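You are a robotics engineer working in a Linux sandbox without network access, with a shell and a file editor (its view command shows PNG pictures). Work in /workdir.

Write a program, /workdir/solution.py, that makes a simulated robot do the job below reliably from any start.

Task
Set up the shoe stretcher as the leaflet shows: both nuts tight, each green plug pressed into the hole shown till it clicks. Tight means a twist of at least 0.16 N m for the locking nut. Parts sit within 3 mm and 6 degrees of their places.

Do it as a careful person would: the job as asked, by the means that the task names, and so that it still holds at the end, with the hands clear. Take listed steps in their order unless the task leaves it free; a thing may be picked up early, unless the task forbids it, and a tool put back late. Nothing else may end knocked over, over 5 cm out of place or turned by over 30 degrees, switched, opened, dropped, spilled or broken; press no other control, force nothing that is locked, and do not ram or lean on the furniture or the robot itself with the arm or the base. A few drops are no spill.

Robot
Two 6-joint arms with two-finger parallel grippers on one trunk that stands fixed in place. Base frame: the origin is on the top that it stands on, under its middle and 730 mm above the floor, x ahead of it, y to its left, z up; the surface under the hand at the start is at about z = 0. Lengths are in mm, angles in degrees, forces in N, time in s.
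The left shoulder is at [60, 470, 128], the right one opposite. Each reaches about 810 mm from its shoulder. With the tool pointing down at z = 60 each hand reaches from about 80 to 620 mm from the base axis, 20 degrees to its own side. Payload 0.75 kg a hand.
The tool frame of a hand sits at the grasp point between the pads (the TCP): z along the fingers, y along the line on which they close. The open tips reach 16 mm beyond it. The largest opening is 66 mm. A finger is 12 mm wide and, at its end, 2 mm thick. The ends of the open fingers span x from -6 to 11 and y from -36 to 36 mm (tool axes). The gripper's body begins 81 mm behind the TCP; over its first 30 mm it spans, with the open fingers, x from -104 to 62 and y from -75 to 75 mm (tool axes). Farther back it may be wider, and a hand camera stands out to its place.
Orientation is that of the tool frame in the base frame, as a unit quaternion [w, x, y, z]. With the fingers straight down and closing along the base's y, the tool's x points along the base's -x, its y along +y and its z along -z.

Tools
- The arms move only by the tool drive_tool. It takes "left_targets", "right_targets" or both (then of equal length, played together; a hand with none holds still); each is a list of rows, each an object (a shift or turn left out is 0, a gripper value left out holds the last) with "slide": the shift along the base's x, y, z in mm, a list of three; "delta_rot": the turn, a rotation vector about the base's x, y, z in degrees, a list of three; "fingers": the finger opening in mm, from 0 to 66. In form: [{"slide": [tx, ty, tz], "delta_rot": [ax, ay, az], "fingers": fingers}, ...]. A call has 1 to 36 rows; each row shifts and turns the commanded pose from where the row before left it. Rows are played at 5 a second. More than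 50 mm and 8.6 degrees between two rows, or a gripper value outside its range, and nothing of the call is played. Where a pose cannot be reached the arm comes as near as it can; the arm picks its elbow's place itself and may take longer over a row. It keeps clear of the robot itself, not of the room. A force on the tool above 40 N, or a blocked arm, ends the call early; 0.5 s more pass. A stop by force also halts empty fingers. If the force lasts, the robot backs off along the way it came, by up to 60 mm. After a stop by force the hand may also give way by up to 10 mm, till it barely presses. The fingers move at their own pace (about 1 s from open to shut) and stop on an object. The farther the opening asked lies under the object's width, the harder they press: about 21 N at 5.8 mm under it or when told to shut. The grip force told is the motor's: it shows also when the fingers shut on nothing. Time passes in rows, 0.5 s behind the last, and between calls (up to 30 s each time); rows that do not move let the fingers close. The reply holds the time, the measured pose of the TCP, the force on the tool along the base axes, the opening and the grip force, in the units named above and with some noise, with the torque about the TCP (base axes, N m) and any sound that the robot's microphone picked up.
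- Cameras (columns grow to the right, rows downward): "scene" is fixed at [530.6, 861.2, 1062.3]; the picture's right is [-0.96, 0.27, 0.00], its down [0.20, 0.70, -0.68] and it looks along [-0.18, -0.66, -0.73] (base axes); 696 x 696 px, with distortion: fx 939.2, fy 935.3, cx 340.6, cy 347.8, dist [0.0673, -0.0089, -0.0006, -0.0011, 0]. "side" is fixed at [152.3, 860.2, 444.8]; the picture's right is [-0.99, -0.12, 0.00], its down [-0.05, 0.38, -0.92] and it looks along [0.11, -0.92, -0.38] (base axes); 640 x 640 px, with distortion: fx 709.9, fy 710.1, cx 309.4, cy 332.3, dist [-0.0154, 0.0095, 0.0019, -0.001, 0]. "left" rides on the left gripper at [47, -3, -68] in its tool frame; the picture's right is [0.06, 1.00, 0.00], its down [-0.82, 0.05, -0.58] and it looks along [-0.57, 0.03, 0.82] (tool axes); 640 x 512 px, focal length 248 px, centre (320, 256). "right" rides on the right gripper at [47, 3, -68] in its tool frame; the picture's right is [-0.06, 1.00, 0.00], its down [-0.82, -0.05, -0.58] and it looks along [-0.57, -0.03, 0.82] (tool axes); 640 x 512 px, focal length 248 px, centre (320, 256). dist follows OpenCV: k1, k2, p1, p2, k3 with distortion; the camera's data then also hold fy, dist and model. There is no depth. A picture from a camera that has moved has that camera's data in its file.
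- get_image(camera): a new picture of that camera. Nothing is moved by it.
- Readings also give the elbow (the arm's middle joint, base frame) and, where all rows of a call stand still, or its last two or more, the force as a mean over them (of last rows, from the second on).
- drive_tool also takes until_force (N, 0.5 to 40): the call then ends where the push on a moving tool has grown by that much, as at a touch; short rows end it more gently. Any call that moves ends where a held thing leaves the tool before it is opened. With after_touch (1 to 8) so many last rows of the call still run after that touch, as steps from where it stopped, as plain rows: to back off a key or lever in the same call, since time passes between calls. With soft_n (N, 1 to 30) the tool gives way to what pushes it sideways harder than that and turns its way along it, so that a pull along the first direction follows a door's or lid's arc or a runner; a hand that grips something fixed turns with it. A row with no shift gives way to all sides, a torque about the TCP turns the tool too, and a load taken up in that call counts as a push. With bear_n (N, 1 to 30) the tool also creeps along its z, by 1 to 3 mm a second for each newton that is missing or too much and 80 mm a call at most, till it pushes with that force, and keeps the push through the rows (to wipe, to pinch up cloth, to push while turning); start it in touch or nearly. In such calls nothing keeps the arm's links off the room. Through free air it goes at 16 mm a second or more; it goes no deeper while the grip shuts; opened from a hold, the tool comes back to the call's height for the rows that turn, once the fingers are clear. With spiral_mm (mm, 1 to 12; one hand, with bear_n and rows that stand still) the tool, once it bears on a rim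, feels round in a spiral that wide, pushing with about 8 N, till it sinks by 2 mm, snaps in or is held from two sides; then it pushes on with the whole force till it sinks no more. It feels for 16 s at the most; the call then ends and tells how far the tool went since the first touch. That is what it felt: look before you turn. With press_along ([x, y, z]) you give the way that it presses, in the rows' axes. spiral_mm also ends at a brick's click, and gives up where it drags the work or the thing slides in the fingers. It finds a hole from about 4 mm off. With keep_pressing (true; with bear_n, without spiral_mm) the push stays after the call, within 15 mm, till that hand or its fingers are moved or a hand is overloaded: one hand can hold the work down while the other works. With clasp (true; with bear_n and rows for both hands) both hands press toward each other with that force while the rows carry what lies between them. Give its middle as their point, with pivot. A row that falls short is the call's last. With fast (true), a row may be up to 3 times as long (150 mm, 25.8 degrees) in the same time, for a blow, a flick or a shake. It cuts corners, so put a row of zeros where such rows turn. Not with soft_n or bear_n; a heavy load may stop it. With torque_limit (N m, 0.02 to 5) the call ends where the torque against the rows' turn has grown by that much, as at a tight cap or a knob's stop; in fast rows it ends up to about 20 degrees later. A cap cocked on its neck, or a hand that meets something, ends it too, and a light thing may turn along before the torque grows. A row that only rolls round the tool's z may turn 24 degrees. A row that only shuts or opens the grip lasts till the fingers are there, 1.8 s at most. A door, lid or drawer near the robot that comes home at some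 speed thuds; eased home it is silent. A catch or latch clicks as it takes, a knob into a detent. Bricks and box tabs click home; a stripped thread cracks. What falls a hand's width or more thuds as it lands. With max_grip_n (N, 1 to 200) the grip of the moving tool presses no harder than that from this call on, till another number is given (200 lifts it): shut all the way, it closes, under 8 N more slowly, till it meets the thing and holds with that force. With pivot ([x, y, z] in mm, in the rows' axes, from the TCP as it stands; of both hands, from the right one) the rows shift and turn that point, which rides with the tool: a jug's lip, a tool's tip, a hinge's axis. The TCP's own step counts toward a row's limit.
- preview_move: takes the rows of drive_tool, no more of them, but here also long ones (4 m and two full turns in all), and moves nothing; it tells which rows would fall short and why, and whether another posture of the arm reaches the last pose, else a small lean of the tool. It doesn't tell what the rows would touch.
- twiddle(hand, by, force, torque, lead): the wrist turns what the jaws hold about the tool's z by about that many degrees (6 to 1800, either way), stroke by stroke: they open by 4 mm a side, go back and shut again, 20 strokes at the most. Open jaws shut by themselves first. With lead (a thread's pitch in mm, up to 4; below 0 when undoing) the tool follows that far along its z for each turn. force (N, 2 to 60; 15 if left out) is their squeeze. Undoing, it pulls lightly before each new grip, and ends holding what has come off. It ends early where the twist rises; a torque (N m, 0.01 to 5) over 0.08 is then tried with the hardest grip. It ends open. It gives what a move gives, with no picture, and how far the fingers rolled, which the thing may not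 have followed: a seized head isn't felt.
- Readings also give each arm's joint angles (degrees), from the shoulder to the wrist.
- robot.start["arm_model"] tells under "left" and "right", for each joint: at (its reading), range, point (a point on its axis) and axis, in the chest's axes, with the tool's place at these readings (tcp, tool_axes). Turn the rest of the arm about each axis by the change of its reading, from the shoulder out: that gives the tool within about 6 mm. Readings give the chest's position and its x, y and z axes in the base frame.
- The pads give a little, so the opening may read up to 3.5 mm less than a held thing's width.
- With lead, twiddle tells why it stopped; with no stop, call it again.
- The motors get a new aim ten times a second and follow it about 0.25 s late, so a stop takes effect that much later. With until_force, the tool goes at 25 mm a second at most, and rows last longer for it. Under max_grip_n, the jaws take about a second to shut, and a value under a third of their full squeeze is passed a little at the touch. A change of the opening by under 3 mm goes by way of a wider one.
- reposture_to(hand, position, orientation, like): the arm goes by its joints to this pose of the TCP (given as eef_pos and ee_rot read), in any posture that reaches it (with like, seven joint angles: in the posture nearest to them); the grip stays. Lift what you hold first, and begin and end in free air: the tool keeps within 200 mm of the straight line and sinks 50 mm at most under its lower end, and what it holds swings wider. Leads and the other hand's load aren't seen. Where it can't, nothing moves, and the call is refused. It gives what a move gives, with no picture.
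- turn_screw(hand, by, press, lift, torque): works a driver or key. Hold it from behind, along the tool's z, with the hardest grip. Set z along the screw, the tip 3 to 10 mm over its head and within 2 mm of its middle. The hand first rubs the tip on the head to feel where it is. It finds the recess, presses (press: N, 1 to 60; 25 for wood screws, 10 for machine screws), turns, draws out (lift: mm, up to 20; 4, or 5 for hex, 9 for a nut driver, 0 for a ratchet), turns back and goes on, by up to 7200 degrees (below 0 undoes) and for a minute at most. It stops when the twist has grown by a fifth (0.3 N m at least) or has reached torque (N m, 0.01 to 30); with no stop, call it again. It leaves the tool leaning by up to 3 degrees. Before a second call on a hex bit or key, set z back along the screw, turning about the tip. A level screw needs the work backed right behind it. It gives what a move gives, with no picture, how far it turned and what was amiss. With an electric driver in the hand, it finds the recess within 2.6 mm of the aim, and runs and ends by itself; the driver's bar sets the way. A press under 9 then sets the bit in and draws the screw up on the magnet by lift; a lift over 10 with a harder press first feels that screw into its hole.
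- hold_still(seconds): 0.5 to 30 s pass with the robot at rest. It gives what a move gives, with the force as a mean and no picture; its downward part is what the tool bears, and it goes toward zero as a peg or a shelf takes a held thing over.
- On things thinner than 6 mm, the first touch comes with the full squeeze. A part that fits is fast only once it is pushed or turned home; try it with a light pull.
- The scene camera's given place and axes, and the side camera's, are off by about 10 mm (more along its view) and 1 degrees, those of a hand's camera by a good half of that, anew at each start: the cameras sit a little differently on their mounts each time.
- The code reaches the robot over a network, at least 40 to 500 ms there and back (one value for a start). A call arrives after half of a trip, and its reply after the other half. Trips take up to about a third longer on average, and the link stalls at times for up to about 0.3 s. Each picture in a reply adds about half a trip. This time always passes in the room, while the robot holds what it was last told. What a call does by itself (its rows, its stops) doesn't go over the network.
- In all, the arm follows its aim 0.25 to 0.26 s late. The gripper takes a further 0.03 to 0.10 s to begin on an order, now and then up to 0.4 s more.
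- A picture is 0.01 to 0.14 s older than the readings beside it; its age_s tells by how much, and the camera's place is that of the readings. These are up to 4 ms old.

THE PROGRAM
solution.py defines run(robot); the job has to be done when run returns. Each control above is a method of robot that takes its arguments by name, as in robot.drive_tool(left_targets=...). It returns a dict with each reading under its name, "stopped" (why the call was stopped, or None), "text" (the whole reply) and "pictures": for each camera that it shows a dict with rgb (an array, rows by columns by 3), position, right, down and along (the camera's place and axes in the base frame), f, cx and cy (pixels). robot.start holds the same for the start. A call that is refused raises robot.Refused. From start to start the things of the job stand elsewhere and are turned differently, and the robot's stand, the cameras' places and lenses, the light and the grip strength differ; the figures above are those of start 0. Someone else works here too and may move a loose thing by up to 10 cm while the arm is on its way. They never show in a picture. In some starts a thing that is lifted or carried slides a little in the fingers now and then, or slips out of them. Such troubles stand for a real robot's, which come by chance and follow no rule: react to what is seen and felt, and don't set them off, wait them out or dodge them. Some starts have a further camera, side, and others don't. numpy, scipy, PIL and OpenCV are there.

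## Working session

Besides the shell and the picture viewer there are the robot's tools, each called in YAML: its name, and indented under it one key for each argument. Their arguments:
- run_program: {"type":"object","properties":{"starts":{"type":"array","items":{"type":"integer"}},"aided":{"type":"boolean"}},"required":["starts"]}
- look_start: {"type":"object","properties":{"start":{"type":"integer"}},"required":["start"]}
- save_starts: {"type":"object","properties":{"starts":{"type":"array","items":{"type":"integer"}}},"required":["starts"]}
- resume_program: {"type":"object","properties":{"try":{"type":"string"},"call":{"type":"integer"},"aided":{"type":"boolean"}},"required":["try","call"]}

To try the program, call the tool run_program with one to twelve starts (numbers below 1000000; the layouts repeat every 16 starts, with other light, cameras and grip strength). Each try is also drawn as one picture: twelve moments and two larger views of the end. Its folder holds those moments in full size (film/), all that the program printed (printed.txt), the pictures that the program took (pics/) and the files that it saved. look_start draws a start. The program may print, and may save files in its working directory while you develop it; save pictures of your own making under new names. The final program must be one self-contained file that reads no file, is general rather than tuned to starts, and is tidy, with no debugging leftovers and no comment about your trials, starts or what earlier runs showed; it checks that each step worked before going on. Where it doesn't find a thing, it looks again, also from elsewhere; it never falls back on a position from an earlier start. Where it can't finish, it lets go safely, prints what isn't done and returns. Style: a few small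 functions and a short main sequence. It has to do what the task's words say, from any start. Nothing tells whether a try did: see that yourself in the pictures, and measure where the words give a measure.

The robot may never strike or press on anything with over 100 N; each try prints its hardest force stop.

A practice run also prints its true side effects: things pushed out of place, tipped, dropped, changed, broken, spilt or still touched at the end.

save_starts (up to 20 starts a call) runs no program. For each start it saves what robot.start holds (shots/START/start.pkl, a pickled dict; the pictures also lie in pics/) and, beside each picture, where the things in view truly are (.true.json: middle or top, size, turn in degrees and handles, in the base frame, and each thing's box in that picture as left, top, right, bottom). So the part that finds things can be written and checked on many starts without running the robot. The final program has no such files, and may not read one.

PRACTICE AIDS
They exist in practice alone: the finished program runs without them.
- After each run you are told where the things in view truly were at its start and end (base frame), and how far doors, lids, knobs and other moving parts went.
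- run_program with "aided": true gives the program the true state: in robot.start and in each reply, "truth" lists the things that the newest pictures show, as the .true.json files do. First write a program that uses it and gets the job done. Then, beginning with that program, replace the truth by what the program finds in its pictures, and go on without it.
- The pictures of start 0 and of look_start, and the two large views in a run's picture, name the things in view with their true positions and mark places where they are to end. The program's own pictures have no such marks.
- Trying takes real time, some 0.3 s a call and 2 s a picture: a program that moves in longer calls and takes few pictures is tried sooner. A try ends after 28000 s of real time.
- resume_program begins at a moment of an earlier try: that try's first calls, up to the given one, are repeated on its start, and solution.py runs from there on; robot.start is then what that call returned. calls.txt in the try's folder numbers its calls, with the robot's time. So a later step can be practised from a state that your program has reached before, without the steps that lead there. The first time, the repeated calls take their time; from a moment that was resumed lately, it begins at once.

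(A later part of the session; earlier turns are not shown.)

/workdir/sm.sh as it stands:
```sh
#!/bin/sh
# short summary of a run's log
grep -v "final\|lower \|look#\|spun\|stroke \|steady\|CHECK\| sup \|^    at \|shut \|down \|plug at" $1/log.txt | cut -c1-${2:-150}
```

run_program:
  starts: [72,73,74,75,76,77,78,79,80,81,82,83]
  aided: true

```text
start 72: the program ran to its end; ended at 1679 s after 1159 calls; force stops 0; side effects: none; picture: runs/026_start72/film.png
truly, at the start (base frame, mm): long pale toe block middle [380.0, 133.0, 38.0], turned -90.0 degrees; short pale toe block middle [146.0, 40.0, 26.0], turned -9.0 degrees; pale heel block middle [412.0, 300.0, 32.0], turned -90.0 degrees; long dark toe block middle [380.0, -243.0, 38.0], turned -90.0 degrees; short dark toe block middle [390.0, -322.0, 38.0], turned -90.0 degrees; dark heel block middle [412.0, -410.0, 32.0], turned -90.0 degrees; bunion plug middle [155.0, -47.0, 11.0], turned 82.0 degrees; bunion plug middle [494.0, 318.0, 23.0], turned 136.0 degrees; locking nut middle [481.0, 245.0, 20.0], turned -44.0 degrees; bunion plug middle [161.0, -172.0, 11.0], turned -145.0 degrees; bunion plug middle [293.0, -501.0, 11.0], turned -76.0 degrees; locking nut middle [234.0, -246.0, 20.0], turned -52.0 degrees; shoe stretcher bed middle [350.0, -55.0, 53.0], turned -90.0 degrees; cream work board middle [350.0, -55.0, 12.0], turned -90.0 degrees; shoe stretcher leaflet middle [638.0, -28.0, 133.0], turned -91.0 degrees
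truly, at the end (base frame, mm): long pale toe block middle [291.0, -10.0, 66.0], turned -91.0 degrees; short pale toe block middle [301.0, 44.0, 66.0], turned -90.0 degrees; pale heel block middle [448.0, 17.0, 60.0], turned -90.0 degrees; long dark toe block middle [291.0, -99.0, 66.0], turned -90.0 degrees; short dark toe block middle [301.0, -154.0, 66.0], turned -90.0 degrees; dark heel block middle [448.0, -127.0, 60.0], turned -89.0 degrees; bunion plug middle [318.0, -8.0, 84.0], turned 21.0 degrees; bunion plug middle [276.0, 42.0, 73.0], turned 121.0 degrees; locking nut middle [446.0, 17.0, 88.0], turned -145.0 degrees; bunion plug middle [276.0, -102.0, 76.0], turned 170.0 degrees; bunion plug middle [318.0, -151.0, 82.0], turned 29.0 degrees; locking nut middle [446.0, -127.0, 88.0], turned -82.0 degrees
The shoe stretcher is set up.

start 73: the program ran to its end; ended at 1300 s after 964 calls; force stops 0; side effects: none; picture: runs/026_start73/film.png
truly, at the start (base frame, mm): long pale toe block middle [399.0, 194.0, 38.0], turned 94.0 degrees; short pale toe block middle [390.0, 262.0, 38.0], turned -90.0 degrees; pale heel block middle [412.0, 350.0, 32.0], turned -90.0 degrees; long dark toe block middle [380.0, -193.0, 38.0], turned -90.0 degrees; short dark toe block middle [390.0, -272.0, 38.0], turned -90.0 degrees; dark heel block middle [412.0, -360.0, 32.0], turned -90.0 degrees; bunion plug middle [164.0, 231.0, 11.0], turned 177.0 degrees; bunion plug middle [471.0, 367.0, 23.0], turned 142.0 degrees; locking nut middle [310.0, 350.0, 20.0], turned -90.0 degrees; bunion plug middle [174.0, -52.0, 11.0], turned 172.0 degrees; bunion plug middle [295.0, -505.0, 10.0], turned 28.0 degrees; locking nut middle [258.0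, -382.0, 20.0], turned 17.0 degrees; shoe stretcher bed middle [350.0, -5.0, 53.0], turned -90.0 degrees; cream work board middle [350.0, -5.0, 12.0], turned -90.0 degrees; shoe stretcher leaflet middle [617.0, -25.0, 133.0], turned -90.0 degrees
truly, at the end (base frame, mm): long pale toe block middle [290.0, 39.0, 66.0], turned -90.0 degrees; short pale toe block middle [300.0, 95.0, 66.0], turned -90.0 degrees; pale heel block middle [447.0, 67.0, 60.0], turned -90.0 degrees; long dark toe block middle [290.0, -48.0, 66.0], turned -90.0 degrees; short dark toe block middle [300.0, -104.0, 66.0], turned -90.0 degrees; dark heel block middle [447.0, -76.0, 60.0], turned -90.0 degrees; bunion plug middle [317.0, 42.0, 84.0], turned -107.0 degrees; bunion plug middle [275.0, 92.0, 73.0], turned 142.0 degrees; locking nut middle [445.0, 67.0, 88.0], turned 135.0 degrees; bunion plug middle [275.0, -51.0, 76.0], turned 158.0 degrees; bunion plug middle [317.0, -101.0, 82.0], turned -56.0 degrees; locking nut middle [445.0, -77.0, 88.0], turned -23.0 degrees
The shoe stretcher is set up.

start 74: the program ran to its end; ended at 1457 s after 1046 calls; force stops 0; side effects: none; picture: runs/026_start74/film.png
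truly, at the start (base frame, mm): long pale toe block middle [380.0, 133.0, 38.0], turned -90.0 degrees; short pale toe block middle [390.0, 212.0, 38.0], turned -90.0 degrees; pale heel block middle [412.0, 300.0, 32.0], turned -90.0 degrees; long dark toe block middle [244.0, -235.0, 38.0], turned 83.0 degrees; short dark toe block middle [390.0, -322.0, 38.0], turned -90.0 degrees; dark heel block middle [412.0, -410.0, 32.0], turned -90.0 degrees; bunion plug middle [153.0, 189.0, 11.0], turned -23.0 degrees; bunion plug middle [163.0, -39.0, 11.0], turned 92.0 degrees; locking nut middle [310.0, 300.0, 20.0], turned -90.0 degrees; bunion plug middle [169.0, -75.0, 11.0], turned -158.0 degrees; bunion plug middle [279.0, -418.0, 23.0], turned -115.0 degrees; locking nut middle [489.0, -269.0, 20.0], turned 56.0 degrees; shoe stretcher bed middle [350.0, -55.0, 53.0], turned -90.0 degrees; cream work board middle [350.0, -55.0, 12.0], turned -90.0 degrees; shoe stretcher leaflet middle [630.0, -55.0, 133.0], turned -90.0 degrees
truly, at the end (base frame, mm): long pale toe block middle [290.0, -10.0, 66.0], turned -90.0 degrees; short pale toe block middle [300.0, 45.0, 66.0], turned -90.0 degrees; pale heel block middle [447.0, 17.0, 60.0], turned -89.0 degrees; long dark toe block middle [290.0, -99.0, 66.0], turned -90.0 degrees; short dark toe block middle [300.0, -154.0, 66.0], turned -90.0 degrees; dark heel block middle [447.0, -126.0, 60.0], turned -90.0 degrees; bunion plug middle [275.0, 42.0, 73.0], turned 38.0 degrees; bunion plug middle [317.0, -7.0, 84.0], turned 49.0 degrees; locking nut middle [445.0, 18.0, 88.0], turned 36.0 degrees; bunion plug middle [275.0, -102.0, 76.0], turned -143.0 degrees; bunion plug middle [317.0, -151.0, 82.0], turned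 -39.0 degrees; locking nut middle [445.0, -126.0, 88.0], turned -25.0 degrees
The shoe stretcher is set up.

start 75: the program ran to its end; ended at 1982 s after 1242 calls; force stops 0; side effects: none; picture: runs/026_start75/film.png
truly, at the start (base frame, mm): long pale toe block middle [380.0, 133.0, 38.0], turned -90.0 degrees; short pale toe block middle [154.0, -74.0, 26.0], turned -16.0 degrees; pale heel block middle [412.0, 300.0, 32.0], turned -90.0 degrees; long dark toe block middle [380.0, -243.0, 38.0], turned -90.0 degrees; short dark toe block middle [390.0, -322.0, 38.0], turned -90.0 degrees; dark heel block middle [412.0, -410.0, 32.0], turned -90.0 degrees; bunion plug middle [148.0, 116.0, 11.0], turned -89.0 degrees; bunion plug middle [258.0, 149.0, 23.0], turned 119.0 degrees; locking nut middle [155.0, 47.0, 8.0], turned -3.0 degrees; bunion plug middle [243.0, -423.0, 23.0], turned 21.0 degrees; bunion plug middle [129.0, -289.0, 9.0], turned -128.0 degrees; locking nut middle [333.0, -376.0, 20.0], turned 92.0 degrees; shoe stretcher bed middle [350.0, -55.0, 53.0], turned -90.0 degrees; cream work board middle [350.0, -55.0, 12.0], turned -90.0 degrees; shoe stretcher leaflet middle [638.0, -47.0, 133.0], turned -91.0 degrees
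truly, at the end (base frame, mm): long pale toe block middle [290.0, -11.0, 66.0], turned -90.0 degrees; short pale toe block middle [299.0, 45.0, 66.0], turned -90.0 degrees; pale heel block middle [446.0, 17.0, 60.0], turned -89.0 degrees; long dark toe block middle [290.0, -99.0, 66.0], turned -90.0 degrees; short dark toe block middle [299.0, -154.0, 66.0], turned -90.0 degrees; dark heel block middle [446.0, -127.0, 60.0], turned -90.0 degrees; bunion plug middle [317.0, -8.0, 84.0], turned -121.0 degrees; bunion plug middle [274.0, 42.0, 73.0], turned 163.0 degrees; locking nut middle [444.0, 17.0, 88.0], turned 159.0 degrees; bunion plug middle [316.0, -151.0, 82.0], turned 163.0 degrees; bunion plug middle [275.0, -101.0, 76.0], turned -145.0 degrees; locking nut middle [444.0, -127.0, 88.0], turned 95.0 degrees
The shoe stretcher is set up.

start 76: the program ran to its end; ended at 1603 s after 1033 calls; force stops 0; side effects: none; picture: runs/026_start76/film.png
truly, at the start (base frame, mm): long pale toe block middle [380.0, 133.0, 38.0], turned -90.0 degrees; short pale toe block middle [390.0, 212.0, 38.0], turned -90.0 degrees; pale heel block middle [412.0, 300.0, 32.0], turned -90.0 degrees; long dark toe block middle [380.0, -243.0, 38.0], turned -90.0 degrees; short dark toe block middle [501.0, -346.0, 38.0], turned 9.0 degrees; dark heel block middle [412.0, -410.0, 32.0], turned -90.0 degrees; bunion plug middle [245.0, 113.0, 23.0], turned 14.0 degrees; bunion plug middle [164.0, 176.0, 11.0], turned 95.0 degrees; locking nut middle [177.0, 129.0, 14.0], turned 87.0 degrees; bunion plug middle [427.0, -494.0, 11.0], turned -121.0 degrees; bunion plug middle [245.0, -392.0, 23.0], turned 56.0 degrees; locking nut middle [341.0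, -443.0, 20.0], turned -118.0 degrees; shoe stretcher bed middle [350.0, -55.0, 53.0], turned -90.0 degrees; cream work board middle [350.0, -55.0, 12.0], turned -90.0 degrees; shoe stretcher leaflet middle [625.0, -49.0, 133.0], turned -90.0 degrees
truly, at the end (base frame, mm): long pale toe block middle [290.0, -10.0, 66.0], turned -90.0 degrees; short pale toe block middle [300.0, 44.0, 66.0], turned -90.0 degrees; pale heel block middle [447.0, 17.0, 60.0], turned -90.0 degrees; long dark toe block middle [290.0, -99.0, 66.0], turned -90.0 degrees; short dark toe block middle [300.0, -155.0, 66.0], turned -90.0 degrees; dark heel block middle [447.0, -127.0, 60.0], turned -90.0 degrees; bunion plug middle [317.0, -7.0, 84.0], turned 60.0 degrees; bunion plug middle [275.0, 42.0, 73.0], turned 126.0 degrees; locking nut middle [445.0, 17.0, 88.0], turned -144.0 degrees; bunion plug middle [317.0, -152.0, 82.0], turned 164.0 degrees; bunion plug middle [275.0, -101.0, 76.0], turned 176.0 degrees; locking nut middle [445.0, -127.0, 88.0], turned 156.0 degrees
The shoe stretcher is set up.

start 77: the program ran to its end; ended at 1527 s after 922 calls; force stops 0; side effects: none; picture: runs/026_start77/film.png
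truly, at the start (base frame, mm): long pale toe block middle [380.0, 83.0, 38.0], turned -90.0 degrees; short pale toe block middle [390.0, 162.0, 38.0], turned -90.0 degrees; pale heel block middle [412.0, 250.0, 32.0], turned -90.0 degrees; long dark toe block middle [413.0, -290.0, 38.0], turned -96.0 degrees; short dark toe block middle [390.0, -372.0, 38.0], turned -90.0 degrees; dark heel block middle [412.0, -460.0, 32.0], turned -90.0 degrees; bunion plug middle [206.0, 57.0, 23.0], turned 13.0 degrees; bunion plug middle [157.0, 145.0, 11.0], turned -14.0 degrees; locking nut middle [310.0, 250.0, 20.0], turned -90.0 degrees; bunion plug middle [287.0, -538.0, 11.0], turned -40.0 degrees; bunion plug middle [157.0, -183.0, 11.0], turned 23.0 degrees; locking nut middle [207.0, -475.0, 20.0], turned 149.0 degrees; shoe stretcher bed middle [350.0, -105.0, 53.0], turned -90.0 degrees; cream work board middle [350.0, -105.0, 12.0], turned -90.0 degrees
truly, at the end (base frame, mm): long pale toe block middle [289.0, -60.0, 66.0], turned -90.0 degrees; short pale toe block middle [300.0, -5.0, 66.0], turned -89.0 degrees; pale heel block middle [446.0, -33.0, 60.0], turned -92.0 degrees; long dark toe block middle [289.0, -149.0, 66.0], turned -90.0 degrees; short dark toe block middle [299.0, -204.0, 66.0], turned -90.0 degrees; dark heel block middle [447.0, -177.0, 60.0], turned -90.0 degrees; bunion plug middle [316.0, -57.0, 84.0], turned -16.0 degrees; bunion plug middle [275.0, -8.0, 73.0], turned 45.0 degrees; locking nut middle [444.0, -33.0, 88.0], turned 91.0 degrees; bunion plug middle [316.0, -201.0, 82.0], turned -113.0 degrees; bunion plug middle [274.0, -151.0, 76.0], turned -67.0 degrees; locking nut middle [444.0, -177.0, 88.0], turned 157.0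 degrees; shoe stretcher bed middle [349.0, -105.0, 53.0], turned -90.0 degrees; cream work board middle [350.0, -105.0, 12.0], turned -90.0 degrees
The shoe stretcher is set up.

start 78: the program ran to its end; ended at 1589 s after 1064 calls; force stops 0; side effects: none; picture: runs/026_start78/film.png
truly, at the start (base frame, mm): long pale toe block middle [136.0, -4.0, 26.0], turned -144.0 degrees; short pale toe block middle [390.0, 212.0, 38.0], turned -90.0 degrees; pale heel block middle [412.0, 300.0, 32.0], turned -90.0 degrees; long dark toe block middle [380.0, -243.0, 38.0], turned -90.0 degrees; short dark toe block middle [390.0, -322.0, 38.0], turned -90.0 degrees; dark heel block middle [412.0, -410.0, 32.0], turned -90.0 degrees; bunion plug middle [496.0, 225.0, 23.0], turned 149.0 degrees; bunion plug middle [152.0, -106.0, 11.0], turned -122.0 degrees; locking nut middle [154.0, 107.0, 8.0], turned 132.0 degrees; bunion plug middle [278.0, -418.0, 23.0], turned 1.0 degrees; bunion plug middle [230.0, -412.0, 23.0], turned 35.0 degrees; locking nut middle [260.0, -253.0, 20.0], turned 114.0 degrees; shoe stretcher bed middle [350.0, -55.0, 53.0], turned -90.0 degrees; cream work board middle [350.0, -55.0, 12.0], turned -90.0 degrees; shoe stretcher leaflet middle [633.0, -85.0, 133.0], turned -90.0 degrees
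truly, at the end (base frame, mm): long pale toe block middle [290.0, -10.0, 66.0], turned -90.0 degrees; short pale toe block middle [300.0, 45.0, 66.0], turned -91.0 degrees; pale heel block middle [446.0, 18.0, 60.0], turned -90.0 degrees; long dark toe block middle [289.0, -98.0, 66.0], turned -90.0 degrees; short dark toe block middle [300.0, -153.0, 66.0], turned -90.0 degrees; dark heel block middle [447.0, -126.0, 60.0], turned -90.0 degrees; bunion plug middle [275.0, 43.0, 73.0], turned 147.0 degrees; bunion plug middle [317.0, -7.0, 84.0], turned -167.0 degrees; locking nut middle [445.0, 18.0, 88.0], turned 37.0 degrees; bunion plug middle [274.0, -101.0, 76.0], turned -92.0 degrees; bunion plug middle [317.0, -151.0, 82.0], turned 65.0 degrees; locking nut middle [445.0, -126.0, 88.0], turned 99.0 degrees
The shoe stretcher is set up.

start 79: the program ran to its end; ended at 1983 s after 1107 calls; force stops 0; side effects: none; picture: runs/026_start79/film.png
truly, at the start (base frame, mm): long pale toe block middle [380.0, 183.0, 38.0], turned -90.0 degrees; short pale toe block middle [390.0, 262.0, 38.0], turned -90.0 degrees; pale heel block middle [412.0, 350.0, 32.0], turned -90.0 degrees; long dark toe block middle [380.0, -193.0, 38.0], turned -90.0 degrees; short dark toe block middle [175.0, -336.0, 33.0], turned -157.0 degrees; dark heel block middle [412.0, -360.0, 32.0], turned -90.0 degrees; bunion plug middle [181.0, 225.0, 11.0], turned 21.0 degrees; bunion plug middle [451.0, 456.0, 11.0], turned -121.0 degrees; locking nut middle [245.0, 165.0, 20.0], turned -103.0 degrees; bunion plug middle [184.0, -27.0, 11.0], turned 100.0 degrees; bunion plug middle [272.0, -234.0, 23.0], turned 0.0 degrees; locking nut middle [454.0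, -446.0, 8.0], turned 66.0 degrees; shoe stretcher bed middle [350.0, -5.0, 53.0], turned -90.0 degrees; cream work board middle [350.0, -5.0, 12.0], turned -90.0 degrees; shoe stretcher leaflet middle [633.0, -13.0, 133.0], turned -91.0 degrees
truly, at the end (base frame, mm): long pale toe block middle [291.0, 40.0, 66.0], turned -90.0 degrees; short pale toe block middle [301.0, 95.0, 66.0], turned -90.0 degrees; pale heel block middle [448.0, 67.0, 60.0], turned -90.0 degrees; long dark toe block middle [290.0, -49.0, 66.0], turned -90.0 degrees; short dark toe block middle [301.0, -104.0, 66.0], turned -90.0 degrees; dark heel block middle [447.0, -76.0, 60.0], turned -90.0 degrees; bunion plug middle [276.0, 92.0, 73.0], turned 7.0 degrees; bunion plug middle [318.0, 42.0, 84.0], turned 9.0 degrees; locking nut middle [445.0, 67.0, 88.0], turned -141.0 degrees; bunion plug middle [275.0, -51.0, 76.0], turned 98.0 degrees; bunion plug middle [318.0, -101.0, 82.0], turned 16.0 degrees; locking nut middle [445.0, -77.0, 88.0], turned -84.0 degrees
The shoe stretcher is set up.

start 80: the program ran to its end; ended at 2248 s after 1223 calls; force stops 0; side effects: none; picture: runs/026_start80/film.png
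truly, at the start (base frame, mm): long pale toe block middle [380.0, 133.0, 38.0], turned -90.0 degrees; short pale toe block middle [390.0, 212.0, 38.0], turned -90.0 degrees; pale heel block middle [412.0, 300.0, 32.0], turned -90.0 degrees; long dark toe block middle [139.0, -234.0, 33.0], turned -82.0 degrees; short dark toe block middle [390.0, -322.0, 38.0], turned -90.0 degrees; dark heel block middle [412.0, -410.0, 32.0], turned -90.0 degrees; bunion plug middle [482.0, 210.0, 23.0], turned 95.0 degrees; bunion plug middle [165.0, 186.0, 11.0], turned 116.0 degrees; locking nut middle [180.0, 142.0, 8.0], turned -101.0 degrees; bunion plug middle [491.0, -334.0, 23.0], turned 74.0 degrees; bunion plug middle [415.0, -243.0, 23.0], turned 70.0 degrees; locking nut middle [516.0, -414.0, 14.0], turned 66.0 degrees; shoe stretcher bed middle [350.0, -55.0, 53.0], turned -90.0 degrees; cream work board middle [350.0, -55.0, 12.0], turned -90.0 degrees; shoe stretcher leaflet middle [628.0, -26.0, 133.0], turned -92.0 degrees
truly, at the end (base frame, mm): long pale toe block middle [290.0, -10.0, 66.0], turned -90.0 degrees; short pale toe block middle [300.0, 45.0, 66.0], turned -91.0 degrees; pale heel block middle [447.0, 17.0, 60.0], turned -88.0 degrees; long dark toe block middle [291.0, -98.0, 66.0], turned -90.0 degrees; short dark toe block middle [301.0, -154.0, 66.0], turned -90.0 degrees; dark heel block middle [447.0, -127.0, 60.0], turned -90.0 degrees; bunion plug middle [275.0, 42.0, 73.0], turned 110.0 degrees; bunion plug middle [317.0, -7.0, 84.0], turned 161.0 degrees; locking nut middle [446.0, 17.0, 88.0], turned -139.0 degrees; bunion plug middle [318.0, -151.0, 82.0], turned 87.0 degrees; bunion plug middle [276.0, -101.0, 76.0], turned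 -55.0 degrees; locking nut middle [445.0, -127.0, 88.0], turned -142.0 degrees
The shoe stretcher is set up.

start 81: the program ran to its end; ended at 1681 s after 1159 calls; force stops 0; side effects: none; picture: runs/026_start81/film.png
truly, at the start (base frame, mm): long pale toe block middle [380.0, 133.0, 38.0], turned -90.0 degrees; short pale toe block middle [390.0, 212.0, 38.0], turned -90.0 degrees; pale heel block middle [412.0, 300.0, 32.0], turned -90.0 degrees; long dark toe block middle [380.0, -243.0, 38.0], turned -90.0 degrees; short dark toe block middle [406.0, -321.0, 38.0], turned 88.0 degrees; dark heel block middle [412.0, -410.0, 32.0], turned -90.0 degrees; bunion plug middle [496.0, 262.0, 23.0], turned -49.0 degrees; bunion plug middle [524.0, 147.0, 12.0], turned -30.0 degrees; locking nut middle [259.0, 131.0, 20.0], turned 84.0 degrees; bunion plug middle [272.0, -235.0, 23.0], turned -123.0 degrees; bunion plug middle [130.0, -284.0, 10.0], turned -90.0 degrees; locking nut middle [279.0, -445.0, 20.0], turned -78.0 degrees; shoe stretcher bed middle [350.0, -55.0, 53.0], turned -90.0 degrees; cream work board middle [350.0, -55.0, 12.0], turned -90.0 degrees; shoe stretcher leaflet middle [630.0, -55.0, 133.0], turned -90.0 degrees
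truly, at the end (base frame, mm): long pale toe block middle [290.0, -11.0, 66.0], turned -91.0 degrees; short pale toe block middle [300.0, 44.0, 66.0], turned -90.0 degrees; pale heel block middle [446.0, 16.0, 60.0], turned -90.0 degrees; long dark toe block middle [290.0, -100.0, 66.0], turned -90.0 degrees; short dark toe block middle [300.0, -156.0, 66.0], turned -90.0 degrees; dark heel block middle [447.0, -127.0, 60.0], turned -90.0 degrees; bunion plug middle [275.0, 41.0, 73.0], turned -45.0 degrees; bunion plug middle [317.0, -9.0, 84.0], turned -109.0 degrees; locking nut middle [445.0, 17.0, 88.0], turned -148.0 degrees; bunion plug middle [275.0, -102.0, 76.0], turned -93.0 degrees; bunion plug middle [317.0, -153.0, 82.0], turned 15.0 degrees; locking nut middle [445.0, -127.0, 88.0], turned -144.0 degrees
The shoe stretcher is set up.

start 82: the program ran to its end; ended at 2054 s after 1136 calls; force stops 10, the hardest at 48 N; side effects: none; picture: runs/026_start82/film.png
truly, at the start (base frame, mm): long pale toe block middle [380.0, 183.0, 38.0], turned -90.0 degrees; short pale toe block middle [390.0, 262.0, 38.0], turned -90.0 degrees; pale heel block middle [412.0, 350.0, 32.0], turned -90.0 degrees; long dark toe block middle [380.0, -193.0, 38.0], turned -90.0 degrees; short dark toe block middle [390.0, -272.0, 38.0], turned -90.0 degrees; dark heel block middle [412.0, -360.0, 32.0], turned -90.0 degrees; bunion plug middle [148.0, 259.0, 11.0], turned 152.0 degrees; bunion plug middle [154.0, 77.0, 11.0], turned 34.0 degrees; locking nut middle [208.0, 224.0, 20.0], turned 4.0 degrees; bunion plug middle [238.0, -347.0, 23.0], turned 122.0 degrees; bunion plug middle [293.0, -350.0, 23.0], turned 70.0 degrees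; locking nut middle [142.0, -192.0, 8.0], turned -130.0 degrees; shoe stretcher bed middle [350.0, -5.0, 53.0], turned -90.0 degrees; cream work board middle [350.0, -5.0, 12.0], turned -90.0 degrees; shoe stretcher leaflet middle [620.0, 90.0, 133.0], turned -90.0 degrees
truly, at the end (base frame, mm): long pale toe block middle [291.0, 39.0, 66.0], turned -90.0 degrees; short pale toe block middle [301.0, 94.0, 66.0], turned -90.0 degrees; pale heel block middle [448.0, 66.0, 60.0], turned -91.0 degrees; long dark toe block middle [291.0, -49.0, 66.0], turned -90.0 degrees; short dark toe block middle [301.0, -105.0, 66.0], turned -90.0 degrees; dark heel block middle [448.0, -77.0, 60.0], turned -90.0 degrees; bunion plug middle [276.0, 91.0, 73.0], turned -137.0 degrees; bunion plug middle [276.0, -52.0, 76.0], turned -10.0 degrees; locking nut middle [446.0, 67.0, 88.0], turned 35.0 degrees; bunion plug middle [318.0, -102.0, 82.0], turned 91.0 degrees; bunion plug middle [318.0, 42.0, 84.0], turned 34.0 degrees; locking nut middle [446.0, -77.0, 88.0], turned -143.0 degrees
The shoe stretcher is set up.

start 83: the program ran to its end; ended at 1883 s after 1051 calls; force stops 0; side effects: none; picture: runs/026_start83/film.png
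truly, at the start (base frame, mm): long pale toe block middle [381.0, 134.0, 38.0], turned -90.0 degrees; short pale toe block middle [153.0, 129.0, 33.0], turned -88.0 degrees; pale heel block middle [412.0, 301.0, 32.0], turned -90.0 degrees; long dark toe block middle [424.0, -247.0, 38.0], turned -114.0 degrees; short dark toe block middle [160.0, -310.0, 26.0], turned 176.0 degrees; dark heel block middle [414.0, -406.0, 32.0], turned -90.0 degrees; bunion plug middle [257.0, 155.0, 23.0], turned -118.0 degrees; bunion plug middle [503.0, 290.0, 23.0], turned 88.0 degrees; locking nut middle [310.0, 301.0, 20.0], turned -90.0 degrees; bunion plug middle [460.0, -542.0, 10.0], turned 11.0 degrees; bunion plug middle [376.0, -316.0, 23.0], turned -167.0 degrees; locking nut middle [297.0, -382.0, 20.0], turned -147.0 degrees; shoe stretcher bed middle [351.0, -54.0, 53.0], turned -90.0 degrees; cream work board middle [351.0, -54.0, 12.0], turned -90.0 degrees; shoe stretcher leaflet middle [619.0, -44.0, 133.0], turned -90.0 degrees
truly, at the end (base frame, mm): long pale toe block middle [290.0, -10.0, 66.0], turned -90.0 degrees; short pale toe block middle [301.0, 45.0, 66.0], turned -90.0 degrees; pale heel block middle [448.0, 17.0, 60.0], turned -90.0 degrees; long dark toe block middle [290.0, -98.0, 66.0], turned -90.0 degrees; short dark toe block middle [300.0, -154.0, 66.0], turned -90.0 degrees; dark heel block middle [447.0, -126.0, 60.0], turned -90.0 degrees; bunion plug middle [317.0, -7.0, 84.0], turned -56.0 degrees; bunion plug middle [276.0, 42.0, 73.0], turned 89.0 degrees; locking nut middle [445.0, 18.0, 88.0], turned 35.0 degrees; bunion plug middle [317.0, -151.0, 82.0], turned 49.0 degrees; bunion plug middle [275.0, -101.0, 76.0],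 turned 135.0 degrees; locking nut middle [445.0, -126.0, 88.0], turned -82.0 degrees
The shoe stretcher is set up.
```

```bash
cd /workdir && for s in 72 73 74 75 76 77 78 79 80 81 82 83; do echo "== $s"; grep "TROUBLE\|TIGHT\|turned\|pressed\|survey [1-9]\|BED ALONE\|REFUSED\|END\|heard: [^s]" runs/026_start$s/log.txt | cut -c1-90 | awk '/pressed/{printf "%s ", $0; next} /turned/{printf "%s ", $0; next} {print}' | sed 's/  */ /g'; done
```

```text
== 72
 turned 2156 turned 2849 pressed [False, True] gap -1.4 pressed [False, True] gap -1.3 pressed [True, False] gap -2.2 TIGHT ROUTE 6909 [15. 18.] [-140. 30. 74.] [-197. 4. 71.]
 TIGHT ROUTE 107 [50. 0.] [-193. 11. 47.] [-31. 48. 126.]
 pressed [False, True] gap -1.7 END t1679 cpu 104 []
== 73
 turned 2191 turned 2258 pressed [False, True] gap -1.7 pressed [False, True] gap -0.9 pressed [True, False] gap -1.3 pressed [True, False] gap -1.5 END t1300 cpu 116 []
== 74
 turned 2249 turned 2218 TROUBLE the plug is not where it was
 TIGHT ROUTE 151 [35. 38.] [-124. -334. 53.] [ 0. -365. 54.]
 TIGHT ROUTE 325 [0 0] [ -1. -397. 58.] [ 13. -415. 80.]
 pressed [False, True] gap -0.6 pressed [False, True] gap -0.5 pressed [True, False] gap -2.3 TIGHT ROUTE 157 [ 0. 14.] [-205. 30. 96.] [-198. -42. 75.]
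 pressed [False, True] gap -0.5 END t1456 cpu 149 []
== 75
 turned 2201 turned 2229 TROUBLE stopped in row 6 (left hand): the held thing left the tool; the commanded pose i
 TROUBLE stopped in row 5 (right hand): the held thing left the tool; the commanded pose 
 TROUBLE the plug is not where it was
 TIGHT ROUTE 3323 [ 9. 26.] [ -9. -414. 79.] [ -1. -399. 59.]
 TIGHT ROUTE 419 [54. 56.] [ -2. -365. 51.] [ -6. -243. 59.]
 pressed [False, True] gap -0.1 TROUBLE the grip missed the plug
 TROUBLE the grip missed the plug
 TROUBLE the grip missed the plug
 REFUSED reposture_to it found no way there; nothing moved
 REFUSED reposture_to it found no way there; nothing moved
 REFUSED reposture_to it found no way there; nothing moved
 TROUBLE the grip missed the plug
 pressed [False, True] gap -0.6 pressed [True, False] gap -0.6 pressed [False, True] gap -1.0 END t1982 cpu 197 []
== 76
 TROUBLE the dark heel block is not where it was
 turned 2238 turned 2263 pressed [False, True] gap -1.3 pressed [False, True] gap -1.2 pressed [True, False] gap -1.4 pressed [False, True] gap -1.5 END t1603 cpu 126 []
== 77
 turned 2180 turned 2167 TROUBLE the short dark toe block is not where it was
 pressed [False, True] gap -1.6 pressed [False, True] gap -0.8 pressed [False, True] gap -0.8 pressed [False, True] gap -1.5 END t1527 cpu 118 []
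== 78
 turned 2198 turned 2484 TIGHT ROUTE 217 [37. 38.] [ -61. -361. 50.] [ -0. -364. 54.]
 TIGHT ROUTE 3008 [34. 2.] [ -0. -396. 55.] [ -75. -395. 86.]
 pressed [False, True] gap -1.5 pressed [False, True] gap -1.4 pressed [True, False] gap -1.2 pressed [False, True] gap -1.6 END t1589 cpu 136 []
== 79
 TROUBLE the dark heel block is not where it was
 turned 2249 turned 2218 pressed [False, True] gap -1.1 pressed [False, True] gap -1.5 pressed [True, False] gap -1.3 pressed [True, False] gap -1.6 END t1983 cpu 141 []
== 80
 TIGHT ROUTE 155 [28. 1.] [ 17. -381. 56.] [ 7. -299. 89.]
 turned 2173 turned 2480 pressed [False, True] gap -0.5 TROUBLE the plug is not where it was
 TIGHT ROUTE 540 [39. 38.] [ 67. -286. 49.] [ -0. -364. 54.]
 TIGHT ROUTE 4267 [35. 8.] [ -1. -399. 54.] [ 46. -394. 81.]
 TIGHT ROUTE 281 [38. 38.] [ -2. -349. 53.] [ -3. -365. 56.]
 TIGHT ROUTE 4065 [31. 4.] [ -12. -395. 58.] [ 47. -392. 85.]
 pressed [False, True] gap -1.5 pressed [True, False] gap -0.2 pressed [False, True] gap -1.4 END t2247 cpu 170 []
== 81
 turned 2219 turned 2263 pressed [False, True] gap 0.1 pressed [False, True] gap -0.3 pressed [True, False] gap -0.7 pressed [False, True] gap -0.7 END t1681 cpu 164 []
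== 82
 turned 2171 turned 2264 TROUBLE the plug does not go in
 TROUBLE stopped in row 5 (right hand): the force on the tool passed its limit at 45 N (t
 TROUBLE stopped in row 5 (right hand): the force on the tool passed its limit at 41 N (t
 TROUBLE the plug does not go in
 TROUBLE the plug does not go in
 TROUBLE the short dark toe block is not where it was
 pressed [False, True] gap -0.9 pressed [False, True] gap -0.7 pressed [True, False] gap -1.5 pressed [True, False] gap -2.0 END t2053 cpu 145 []
== 83
 turned 2155 turned 2218 TROUBLE the plug does not go in
 pressed [False, True] gap -0.7 pressed [False, True] gap -1.1 pressed [True, False] gap -0.6 pressed [False, True] gap -1.1 END t1883 cpu 131 []
```

```bash
cd /workdir && sh sm.sh runs/026_start82 200 | grep -v "lowered\|peck" | head -90
```

```text
  survey 0 [('dark heel block', 62.0, -356.0, 31.0, 1, 0.9), ('short dark toe block', 40.0, -267.0, 38.0, 0, 0.97), ('long dark toe block', 29.0, -189.0, 38.0, 0, 1.04), ('pale heel block', 62.0, 356.
  move t111 pale heel block left [  0.7   0.2   0.5 -10.    0. ] [ 62. 356.  32.] -> [95. 72. 40.] tilt 2
GOAL pale heel block t189
  move t189 dark heel block right [ 0.3  0.1  0.2 -5.   0. ] [  62. -356.   31.] -> [ 95. -72.  40.] tilt 2
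GOAL dark heel block t271
      sunk 0.78 0.69 [ 0.2  0.1 -0.1]
  move t299 locking nut right [ 0.8  0.5  0.3 -7.5  0. ] [-208. -187.   10.] -> [ 95. -72.  87.] tilt 0
  tighten right lean 0 [  46.   44.   45.    0.   90. -160.]
    turned 2171
GOAL locking nut t524
      sunk 0.78 0.71 [ 0.1  0.1 -0.1]
  move t555 locking nut left [1.2 0.5 0.7 7.5 0. ] [-142.  229.   22.] -> [95. 72. 87.] tilt 0
  tighten left lean 2 [ 47.  45.  43.  -3.  91. 160.]
    turned 2264
GOAL locking nut t849
  move t849 long pale toe block left [ 0.1  0.   0.  -0.   0. ] [ 30. 188.  38.] -> [10. 63. 40.] tilt 0
GOAL long pale toe block t895
  move t895 short pale toe block left [ 1.1  0.   1.1 -0.   0. ] [ 40. 267.  38.] -> [10. 81. 40.] tilt 0
GOAL short pale toe block t950
  move t950 long dark toe block right [ 0.  0.  0. -0.  0.] [  29. -189.   38.] -> [ 10. -63.  40.] tilt 1
GOAL long dark toe block t1003
  move t1003 short dark toe block right [ 1.2  0.   1.2 -0.   0. ] [  40. -267.   38.] -> [ 10. -81.  40.] tilt 0
GOAL short dark toe block t1063
      sunk 1.04 1.01 [ 0.9 -1.   1.3]
  move t1085 plug right [ 0.5  0.1  0.4 -7.5  0. ] [ -58. -344.   26.] -> [-32. -97.  71.] tilt 0
  TROUBLE the plug does not go in
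   [632 drive_tool t1161] stopped in row 5 (right hand): the force on the tool passed its limit at 45 N (the readings are from after the stop); the commanded pose is now the measured one
  TROUBLE stopped in row 5 (right hand): the force on the tool passed its limit at 45 N (the readings are from after the stop); the commanded pose is now the measured one
   [637 drive_tool t1171] stopped in row 5 (right hand): the force on the tool passed its limit at 41 N (the readings are from after the stop); the commanded pose is now the measured one
  TROUBLE stopped in row 5 (right hand): the force on the tool passed its limit at 41 N (the readings are from after the stop); the commanded pose is now the measured one
   [644 drive_tool t1186] stopped in row 4 (right hand): the force on the tool passed its limit at 45 N (the readings are from after the stop); the commanded pose is now the measured one
   [647 drive_tool t1191] stopped in row 4 (right hand): the force on the tool passed its limit at 42 N (the readings are from after the stop); the commanded pose is now the measured one
   [653 drive_tool t1200] stopped in row 4 (right hand): the force on the tool passed its limit at 42 N (the readings are from after the stop); the commanded pose is now the measured one
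   [656 drive_tool t1204] stopped in row 3 (right hand): the force on the tool passed its limit at 41 N (the readings are from after the stop); the commanded pose is now the measured one
  TROUBLE the plug does not go in
   [666 drive_tool t1223] stopped in row 4 (right hand): the force on the tool passed its limit at 43 N (the readings are from after the stop); the commanded pose is now the measured one
   [669 drive_tool t1228] stopped in row 3 (right hand): the force on the tool passed its limit at 41 N (the readings are from after the stop); the commanded pose is now the measured one
   [675 drive_tool t1236] stopped in row 4 (right hand): the force on the tool passed its limit at 44 N (the readings are from after the stop); the commanded pose is now the measured one
   [678 drive_tool t1241] stopped in row 3 (right hand): the force on the tool passed its limit at 48 N (the readings are from after the stop); the commanded pose is now the measured one
  TROUBLE the plug does not go in
  TROUBLE the short dark toe block is not where it was
  survey 0 [('short dark toe block', 13.0, -219.0, 28.0, 105, 0.94)]
  move t1325 short dark toe block right [  23.8    3.5    2.6 -118.7    2. ] [  12. -216.   29.] -> [  34. -263.   12.] tilt 98
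  move t1423 short dark toe block right [ 10.7   3.9   6.8 -35.    0. ] [  11. -242.   71.] -> [ 10. -81.  40.] tilt 90
GOAL short dark toe block t1489
      sunk 1.04 1.02 [-0.4 -0.4  0.7]
  move t1516 plug right [ 0.5  0.1  0.4 -7.5  0. ] [-112. -342.   26.] -> [-32. -97.  74.] tilt 0
   [869 drive_tool t1602] heard: snap
    pressed [False, True] gap -0.9
GOAL plug t1621
      sunk 1.05 1.03 [-0.3  0.9  1.4]
  move t1650 plug right [ 0.7  0.1  0.7 -7.5  0. ] [-196.   82.   14.] -> [-76. -47.  66.] tilt 0
   [952 drive_tool t1746] heard: snap
    pressed [False, True] gap -0.7
GOAL plug t1764
      sunk 1.04 1.00 [0.7 1.  1.6]
  move t1792 plug left [ 0.6  0.1  0.5 -7.5  0. ] [-203.  263.   13.] -> [-75.  97.  64.] tilt 0
   [1033 drive_tool t1878] heard: snap
    pressed [True, False] gap -1.5
GOAL plug t1895
      sunk 1.03 0.95 [ 0.6 -0.5  0.4]
  move t1923 plug left [  1.9   0.9   1.1 -22.5   0. ] [-209.  140.   11.] -> [-33.  47.  74.] tilt 47
   [1108 drive_tool t2007] heard: snap
    pressed [True, False] gap -2.0
GOAL plug t2028
REVIEW t2028
END t2053 cpu 145 []
```

```bash
cd /workdir && sed -n '/GOAL short dark toe block t1063/,/move t1325/p' runs/026_start82/log.txt | cut -c1-200 | grep -v CHECK | head -120
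```

```text
GOAL short dark toe block t1063
      look#83 right sup 0.96 n 253 [ 0.4 -0.2  2.1  0.2 -0.3 -0.2] moving 0.35
      look#84 right sup 0.93 n 279 [-0.2 -0.5  0.1  0.  -0.  -0.1] moving 0.44
      look#85 right sup 0.91 n 287 [ 0.3  0.7 -0.7  0.   0.1  0.1] moving 0.51
      sunk 1.04 1.01 [ 0.9 -1.   1.3]
    #85 plug sup 1.04 at [ -57.9 -344.3   11.2] t0 d [-0.9  1.3 -3.4] | true [ 0.9 -0.7  0.9] t0
  move t1085 plug right [ 0.5  0.1  0.4 -7.5  0. ] [ -58. -344.   26.] -> [-32. -97.  71.] tilt 0
      look#86 right sup 0.99 n 245 [ 0.  -0.6  0.9  0.  -0.  -0.1] moving 0.34
    #86 plug sup 1.05 at [ -56.3 -344.9   11.2] t0 d [ 1.6 -0.7  0. ] | true [-0.7 -0.   0.9] t0
      look#87 right sup 0.99 n 204 [ 0.1 -0.4  0.  -0.  -0.  -0.1] moving 0.32
    #87 plug sup 1.05 at [ -56.4 -345.    11.5] t0 d [-0.1 -0.   0.3] | true [-0.6 -0.   0.6] t0
    at [-0.1  0.6  0.4 -0.2  0.1 -0. ]
    shut [ 0.2  1.  -0.4 -0.   0.1 -0.3] open 18.3 grip 31.1 F [ 2.3 -0.2  5. ]
    #88 held sup 1.03 d [ 0.7 -0.  -1.2 -0.   0.8 -0. ] off [-3.9  0.5 29.1 -0.2  1.   0.1] | true [ 0.8  0.1 -1.6] t1
    #88 short dark toe block sup 0.81 at [ 10.4 -82.3  38.8] t2 d [-0.8 -0.3  0.7 -0.3 -0.1 -0.4] | true [-0.  -0.1  1.2] t0 y-90
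    #89 held sup 1.03 d [ 0.4  0.1 -0.9 -0.1  0.7 -0. ] off [-0.3 -0.4 12.9  0.1  0.4 -0. ] | true [ 1.3 -0.1 -3.1] t1
    #89 short dark toe block sup 0.78 at [ 10.2 -82.2  39.1] t2 d [-0.2  0.1  0.3 -0.1  0.1  0.1] | true [ 0.2 -0.2  0.8] t0 y-90
      lower [-0.1 -0.5 12.5  0.2  0.3 -0.1] F 1.7
      lower [-0.7  0.2 11.2  0.   0.4 -0.1] F 1.1
      lower [-0.6  0.3 10.8 -0.1  0.2 -0.4] F 4.1
      lower [-0.5  0.   9.2 -0.4  0.   0.1] F 5.8
      lower [-0.5 -0.2  8.6 -0.6  0.1  0.5] F 7.1
      lower [-0.6  0.2  7.  -0.8  0.2  0.8] F 6.7
      lower [-0.4  0.3  6.8 -1.  -0.1  0.1] F 10.0
      lower [-0.4  0.4  6.7 -1.1 -0.1  0.2] F 13.8
      lowered 6.7 open 18.3 grip 30.8 F [-3.5 -2.6 13.8]
    peck (0, 0) gap 6.7 open 18.3 grip 30.6 F [-2.4 -3.6 -3.2]
    #90 held sup 1.03 d [ 0.3  0.  -0.5  0.   0.5 -0. ] off [-1.8 -0.6 18.9 -1.5  1.   0.1] | true [ 1.9  0.7 -3.4] t3
    #91 held sup 1.03 d [ 0.1  0.  -0.1  0.   0.2 -0. ] off [ 0.5 -0.2 14.6 -0.1 -0.1 -0.2] | true [ 1.8  0.5 -3.1] t2
    #92 held sup 1.03 d [ 0.1 -0.  -0.1 -0.   0.1 -0. ] off [ 0.1 -0.7 22.2 -0.   0.  -0.3] | true [ 1.2  0.  -3.8] t2
    #93 held sup 1.03 d [ 0. -0.  0. -0.  0. -0.] off [ 0.2 -1.  12.4  0.2 -0.1  0.1] | true [ 2.1  0.4 -3. ] t2
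  TROUBLE the plug does not go in
   [632 drive_tool t1161] stopped in row 5 (right hand): the force on the tool passed its limit at 45 N (the readings are from after the stop); the commanded pose is now the measured one
  TROUBLE stopped in row 5 (right hand): the force on the tool passed its limit at 45 N (the readings are from after the stop); the commanded pose is now the measured one
   [637 drive_tool t1171] stopped in row 5 (right hand): the force on the tool passed its limit at 41 N (the readings are from after the stop); the commanded pose is now the measured one
  TROUBLE stopped in row 5 (right hand): the force on the tool passed its limit at 41 N (the readings are from after the stop); the commanded pose is now the measured one
      look#94 right sup 0.54 n 90 [ 0.5 -1.2 -1.2 -0.3 -0.1  0. ] moving 0.38
    #94 held sup 1.03 d [-0.1 -0.1  0.6  0.   0.1 -0. ] off [ 2.2  2.6 37.   1.3 -0.6  0.1] | true [ 0.9  1.6 -1.9] t1
   [644 drive_tool t1186] stopped in row 4 (right hand): the force on the tool passed its limit at 45 N (the readings are from after the stop); the commanded pose is now the measured one
   [647 drive_tool t1191] stopped in row 4 (right hand): the force on the tool passed its limit at 42 N (the readings are from after the stop); the commanded pose is now the measured one
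      look#95 right sup 0.52 n 87 [ 0.1 -0.2 -0.  -0.  -0.   0.1] moving 0.48
    #95 held sup 1.04 d [-0.1  0.1  0.3 -0.   0.1  0. ] off [ 0.8  4.8 36.2  2.9 -0.2  0.5] | true [ 1.2  1.7 -2.1] t3
   [653 drive_tool t1200] stopped in row 4 (right hand): the force on the tool passed its limit at 42 N (the readings are from after the stop); the commanded pose is now the measured one
   [656 drive_tool t1204] stopped in row 3 (right hand): the force on the tool passed its limit at 41 N (the readings are from after the stop); the commanded pose is now the measured one
  TROUBLE the plug does not go in
      look#96 right sup 0.50 n 89 [ 0.3  0.   0.1  0.  -0.1 -0. ] moving 0.32
    #96 held sup 0.74 d [-0.1 -0.   1.4 -0.   3.4  0.2] off [15.3  8.9 39.8 -0.  -1.1  0.7] | true [-0.1  1.1  1.3] t20
   [666 drive_tool t1223] stopped in row 4 (right hand): the force on the tool passed its limit at 43 N (the readings are from after the stop); the commanded pose is now the measured one
   [669 drive_tool t1228] stopped in row 3 (right hand): the force on the tool passed its limit at 41 N (the readings are from after the stop); the commanded pose is now the measured one
      look#97 right sup 0.44 n 96 [ 0.  0.  0.  0. -0. -0.] moving 0.34
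    #97 held sup 0.32 d [ 0.1 -0.1  0.  -0.   0.1 -0. ] off [29.8 16.7 32.8  1.7 -6.6 -0.5] | true [-0.6  0.7  3.3] t40
   [675 drive_tool t1236] stopped in row 4 (right hand): the force on the tool passed its limit at 44 N (the readings are from after the stop); the commanded pose is now the measured one
   [678 drive_tool t1241] stopped in row 3 (right hand): the force on the tool passed its limit at 48 N (the readings are from after the stop); the commanded pose is now the measured one
  TROUBLE the plug does not go in
      look#98 right sup 0.83 n 121 [ 0.2  0.3 -1.8 -0.2  0.   0.2] moving 1.07
    #98 held sup 0.46 d [ 2.3 -0.4 -4.5  0.2 -0.1  0. ] off [-2.7 -1.5 26.3  0.4 -0.2  0.1] | true [-0.3  0.6 -0.2] t55
      look#99 right sup 0.85 n 102 [ 0.4  0.2 -0.1  0.  -0.   0. ] moving 0.58
    #99 held sup 0.40 d [ 0.4 -0.1 -0.4  0.   0.3  0. ] off [ 0.4 -0.5  8.9 -0.2  0.2  0.3] | true [-3.4 -0.6  3.2] t55
      lower [ 0.7 -0.1  8.6 -0.1 -0.1  0.3] F 2.7
      lower [-0.9  0.5  0.8 -0.7  0.4  0. ] F 2.4
      lower [ 0.2 -1.5 -4.1 -1.1  0.   0.1] F 1.7
      lowered -4.1 open 18.4 grip 31.2 F [0.8 9.2 1.7]
    peck (0, 0) gap -4.1 open 18.4 grip 31.2 F [0.8 9.2 1.7]
      look#100 right sup 0.87 n 368 [ 0.4  0.9 -1.4  0.  -0.1  0.1] moving 1.24
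    #100 plug sup 0.77 at [-209.   138.7   -2.5] t0 d [-2.9 -3.2 -2.5] | true [-2.1 -0.7  0.6] t45
      look#101 right sup 0.93 n 86 [-2.  -0.6  2.2  0.1  0.1 -0. ] moving 0.37
      look#102 right sup 0.82 n 109 [ 0.2 -0.7  0.7  0.1 -0.1 -0.1] moving 0.35
    #102 short dark toe block sup 0.00 at [  4.9 -76.8  41.1] t3 d [-5.2  5.4  2.   4.  -1.3 -1.5] | true [  68.4 -121.4  -34.5] t98 y-59
  TROUBLE the short dark toe block is not where it was
      look#104 right sup 0.82 n 300 [ 0.2 -0.6  0.3  0.1 -0.1  0.1] moving 0.46
  survey 0 [('short dark toe block', 13.0, -219.0, 28.0, 105, 0.94)]
      look#105 right sup 0.69 n 183 [ 0.4 -0.3 -0.3  0.1 -0.  -0.2] moving 0.53
      look#106 right sup 0.84 n 344 [-0.3  0.1 -0.1 -0.1  0.  -0. ] moving 0.54
    #106 short dark toe block sup 0.97 at [ -43.7 -249.8   48.1] t98 d [0.4 0.2 0.4 7.  2.9 0. ] | true [-0.3  0.3  1. ] t98 y-59
  move t1325 short dark toe block right [  23.8    3.5    2.6 -118.7    2. ] [  12. -216.   29.] -> [  34. -263.   12.] tilt 98
```

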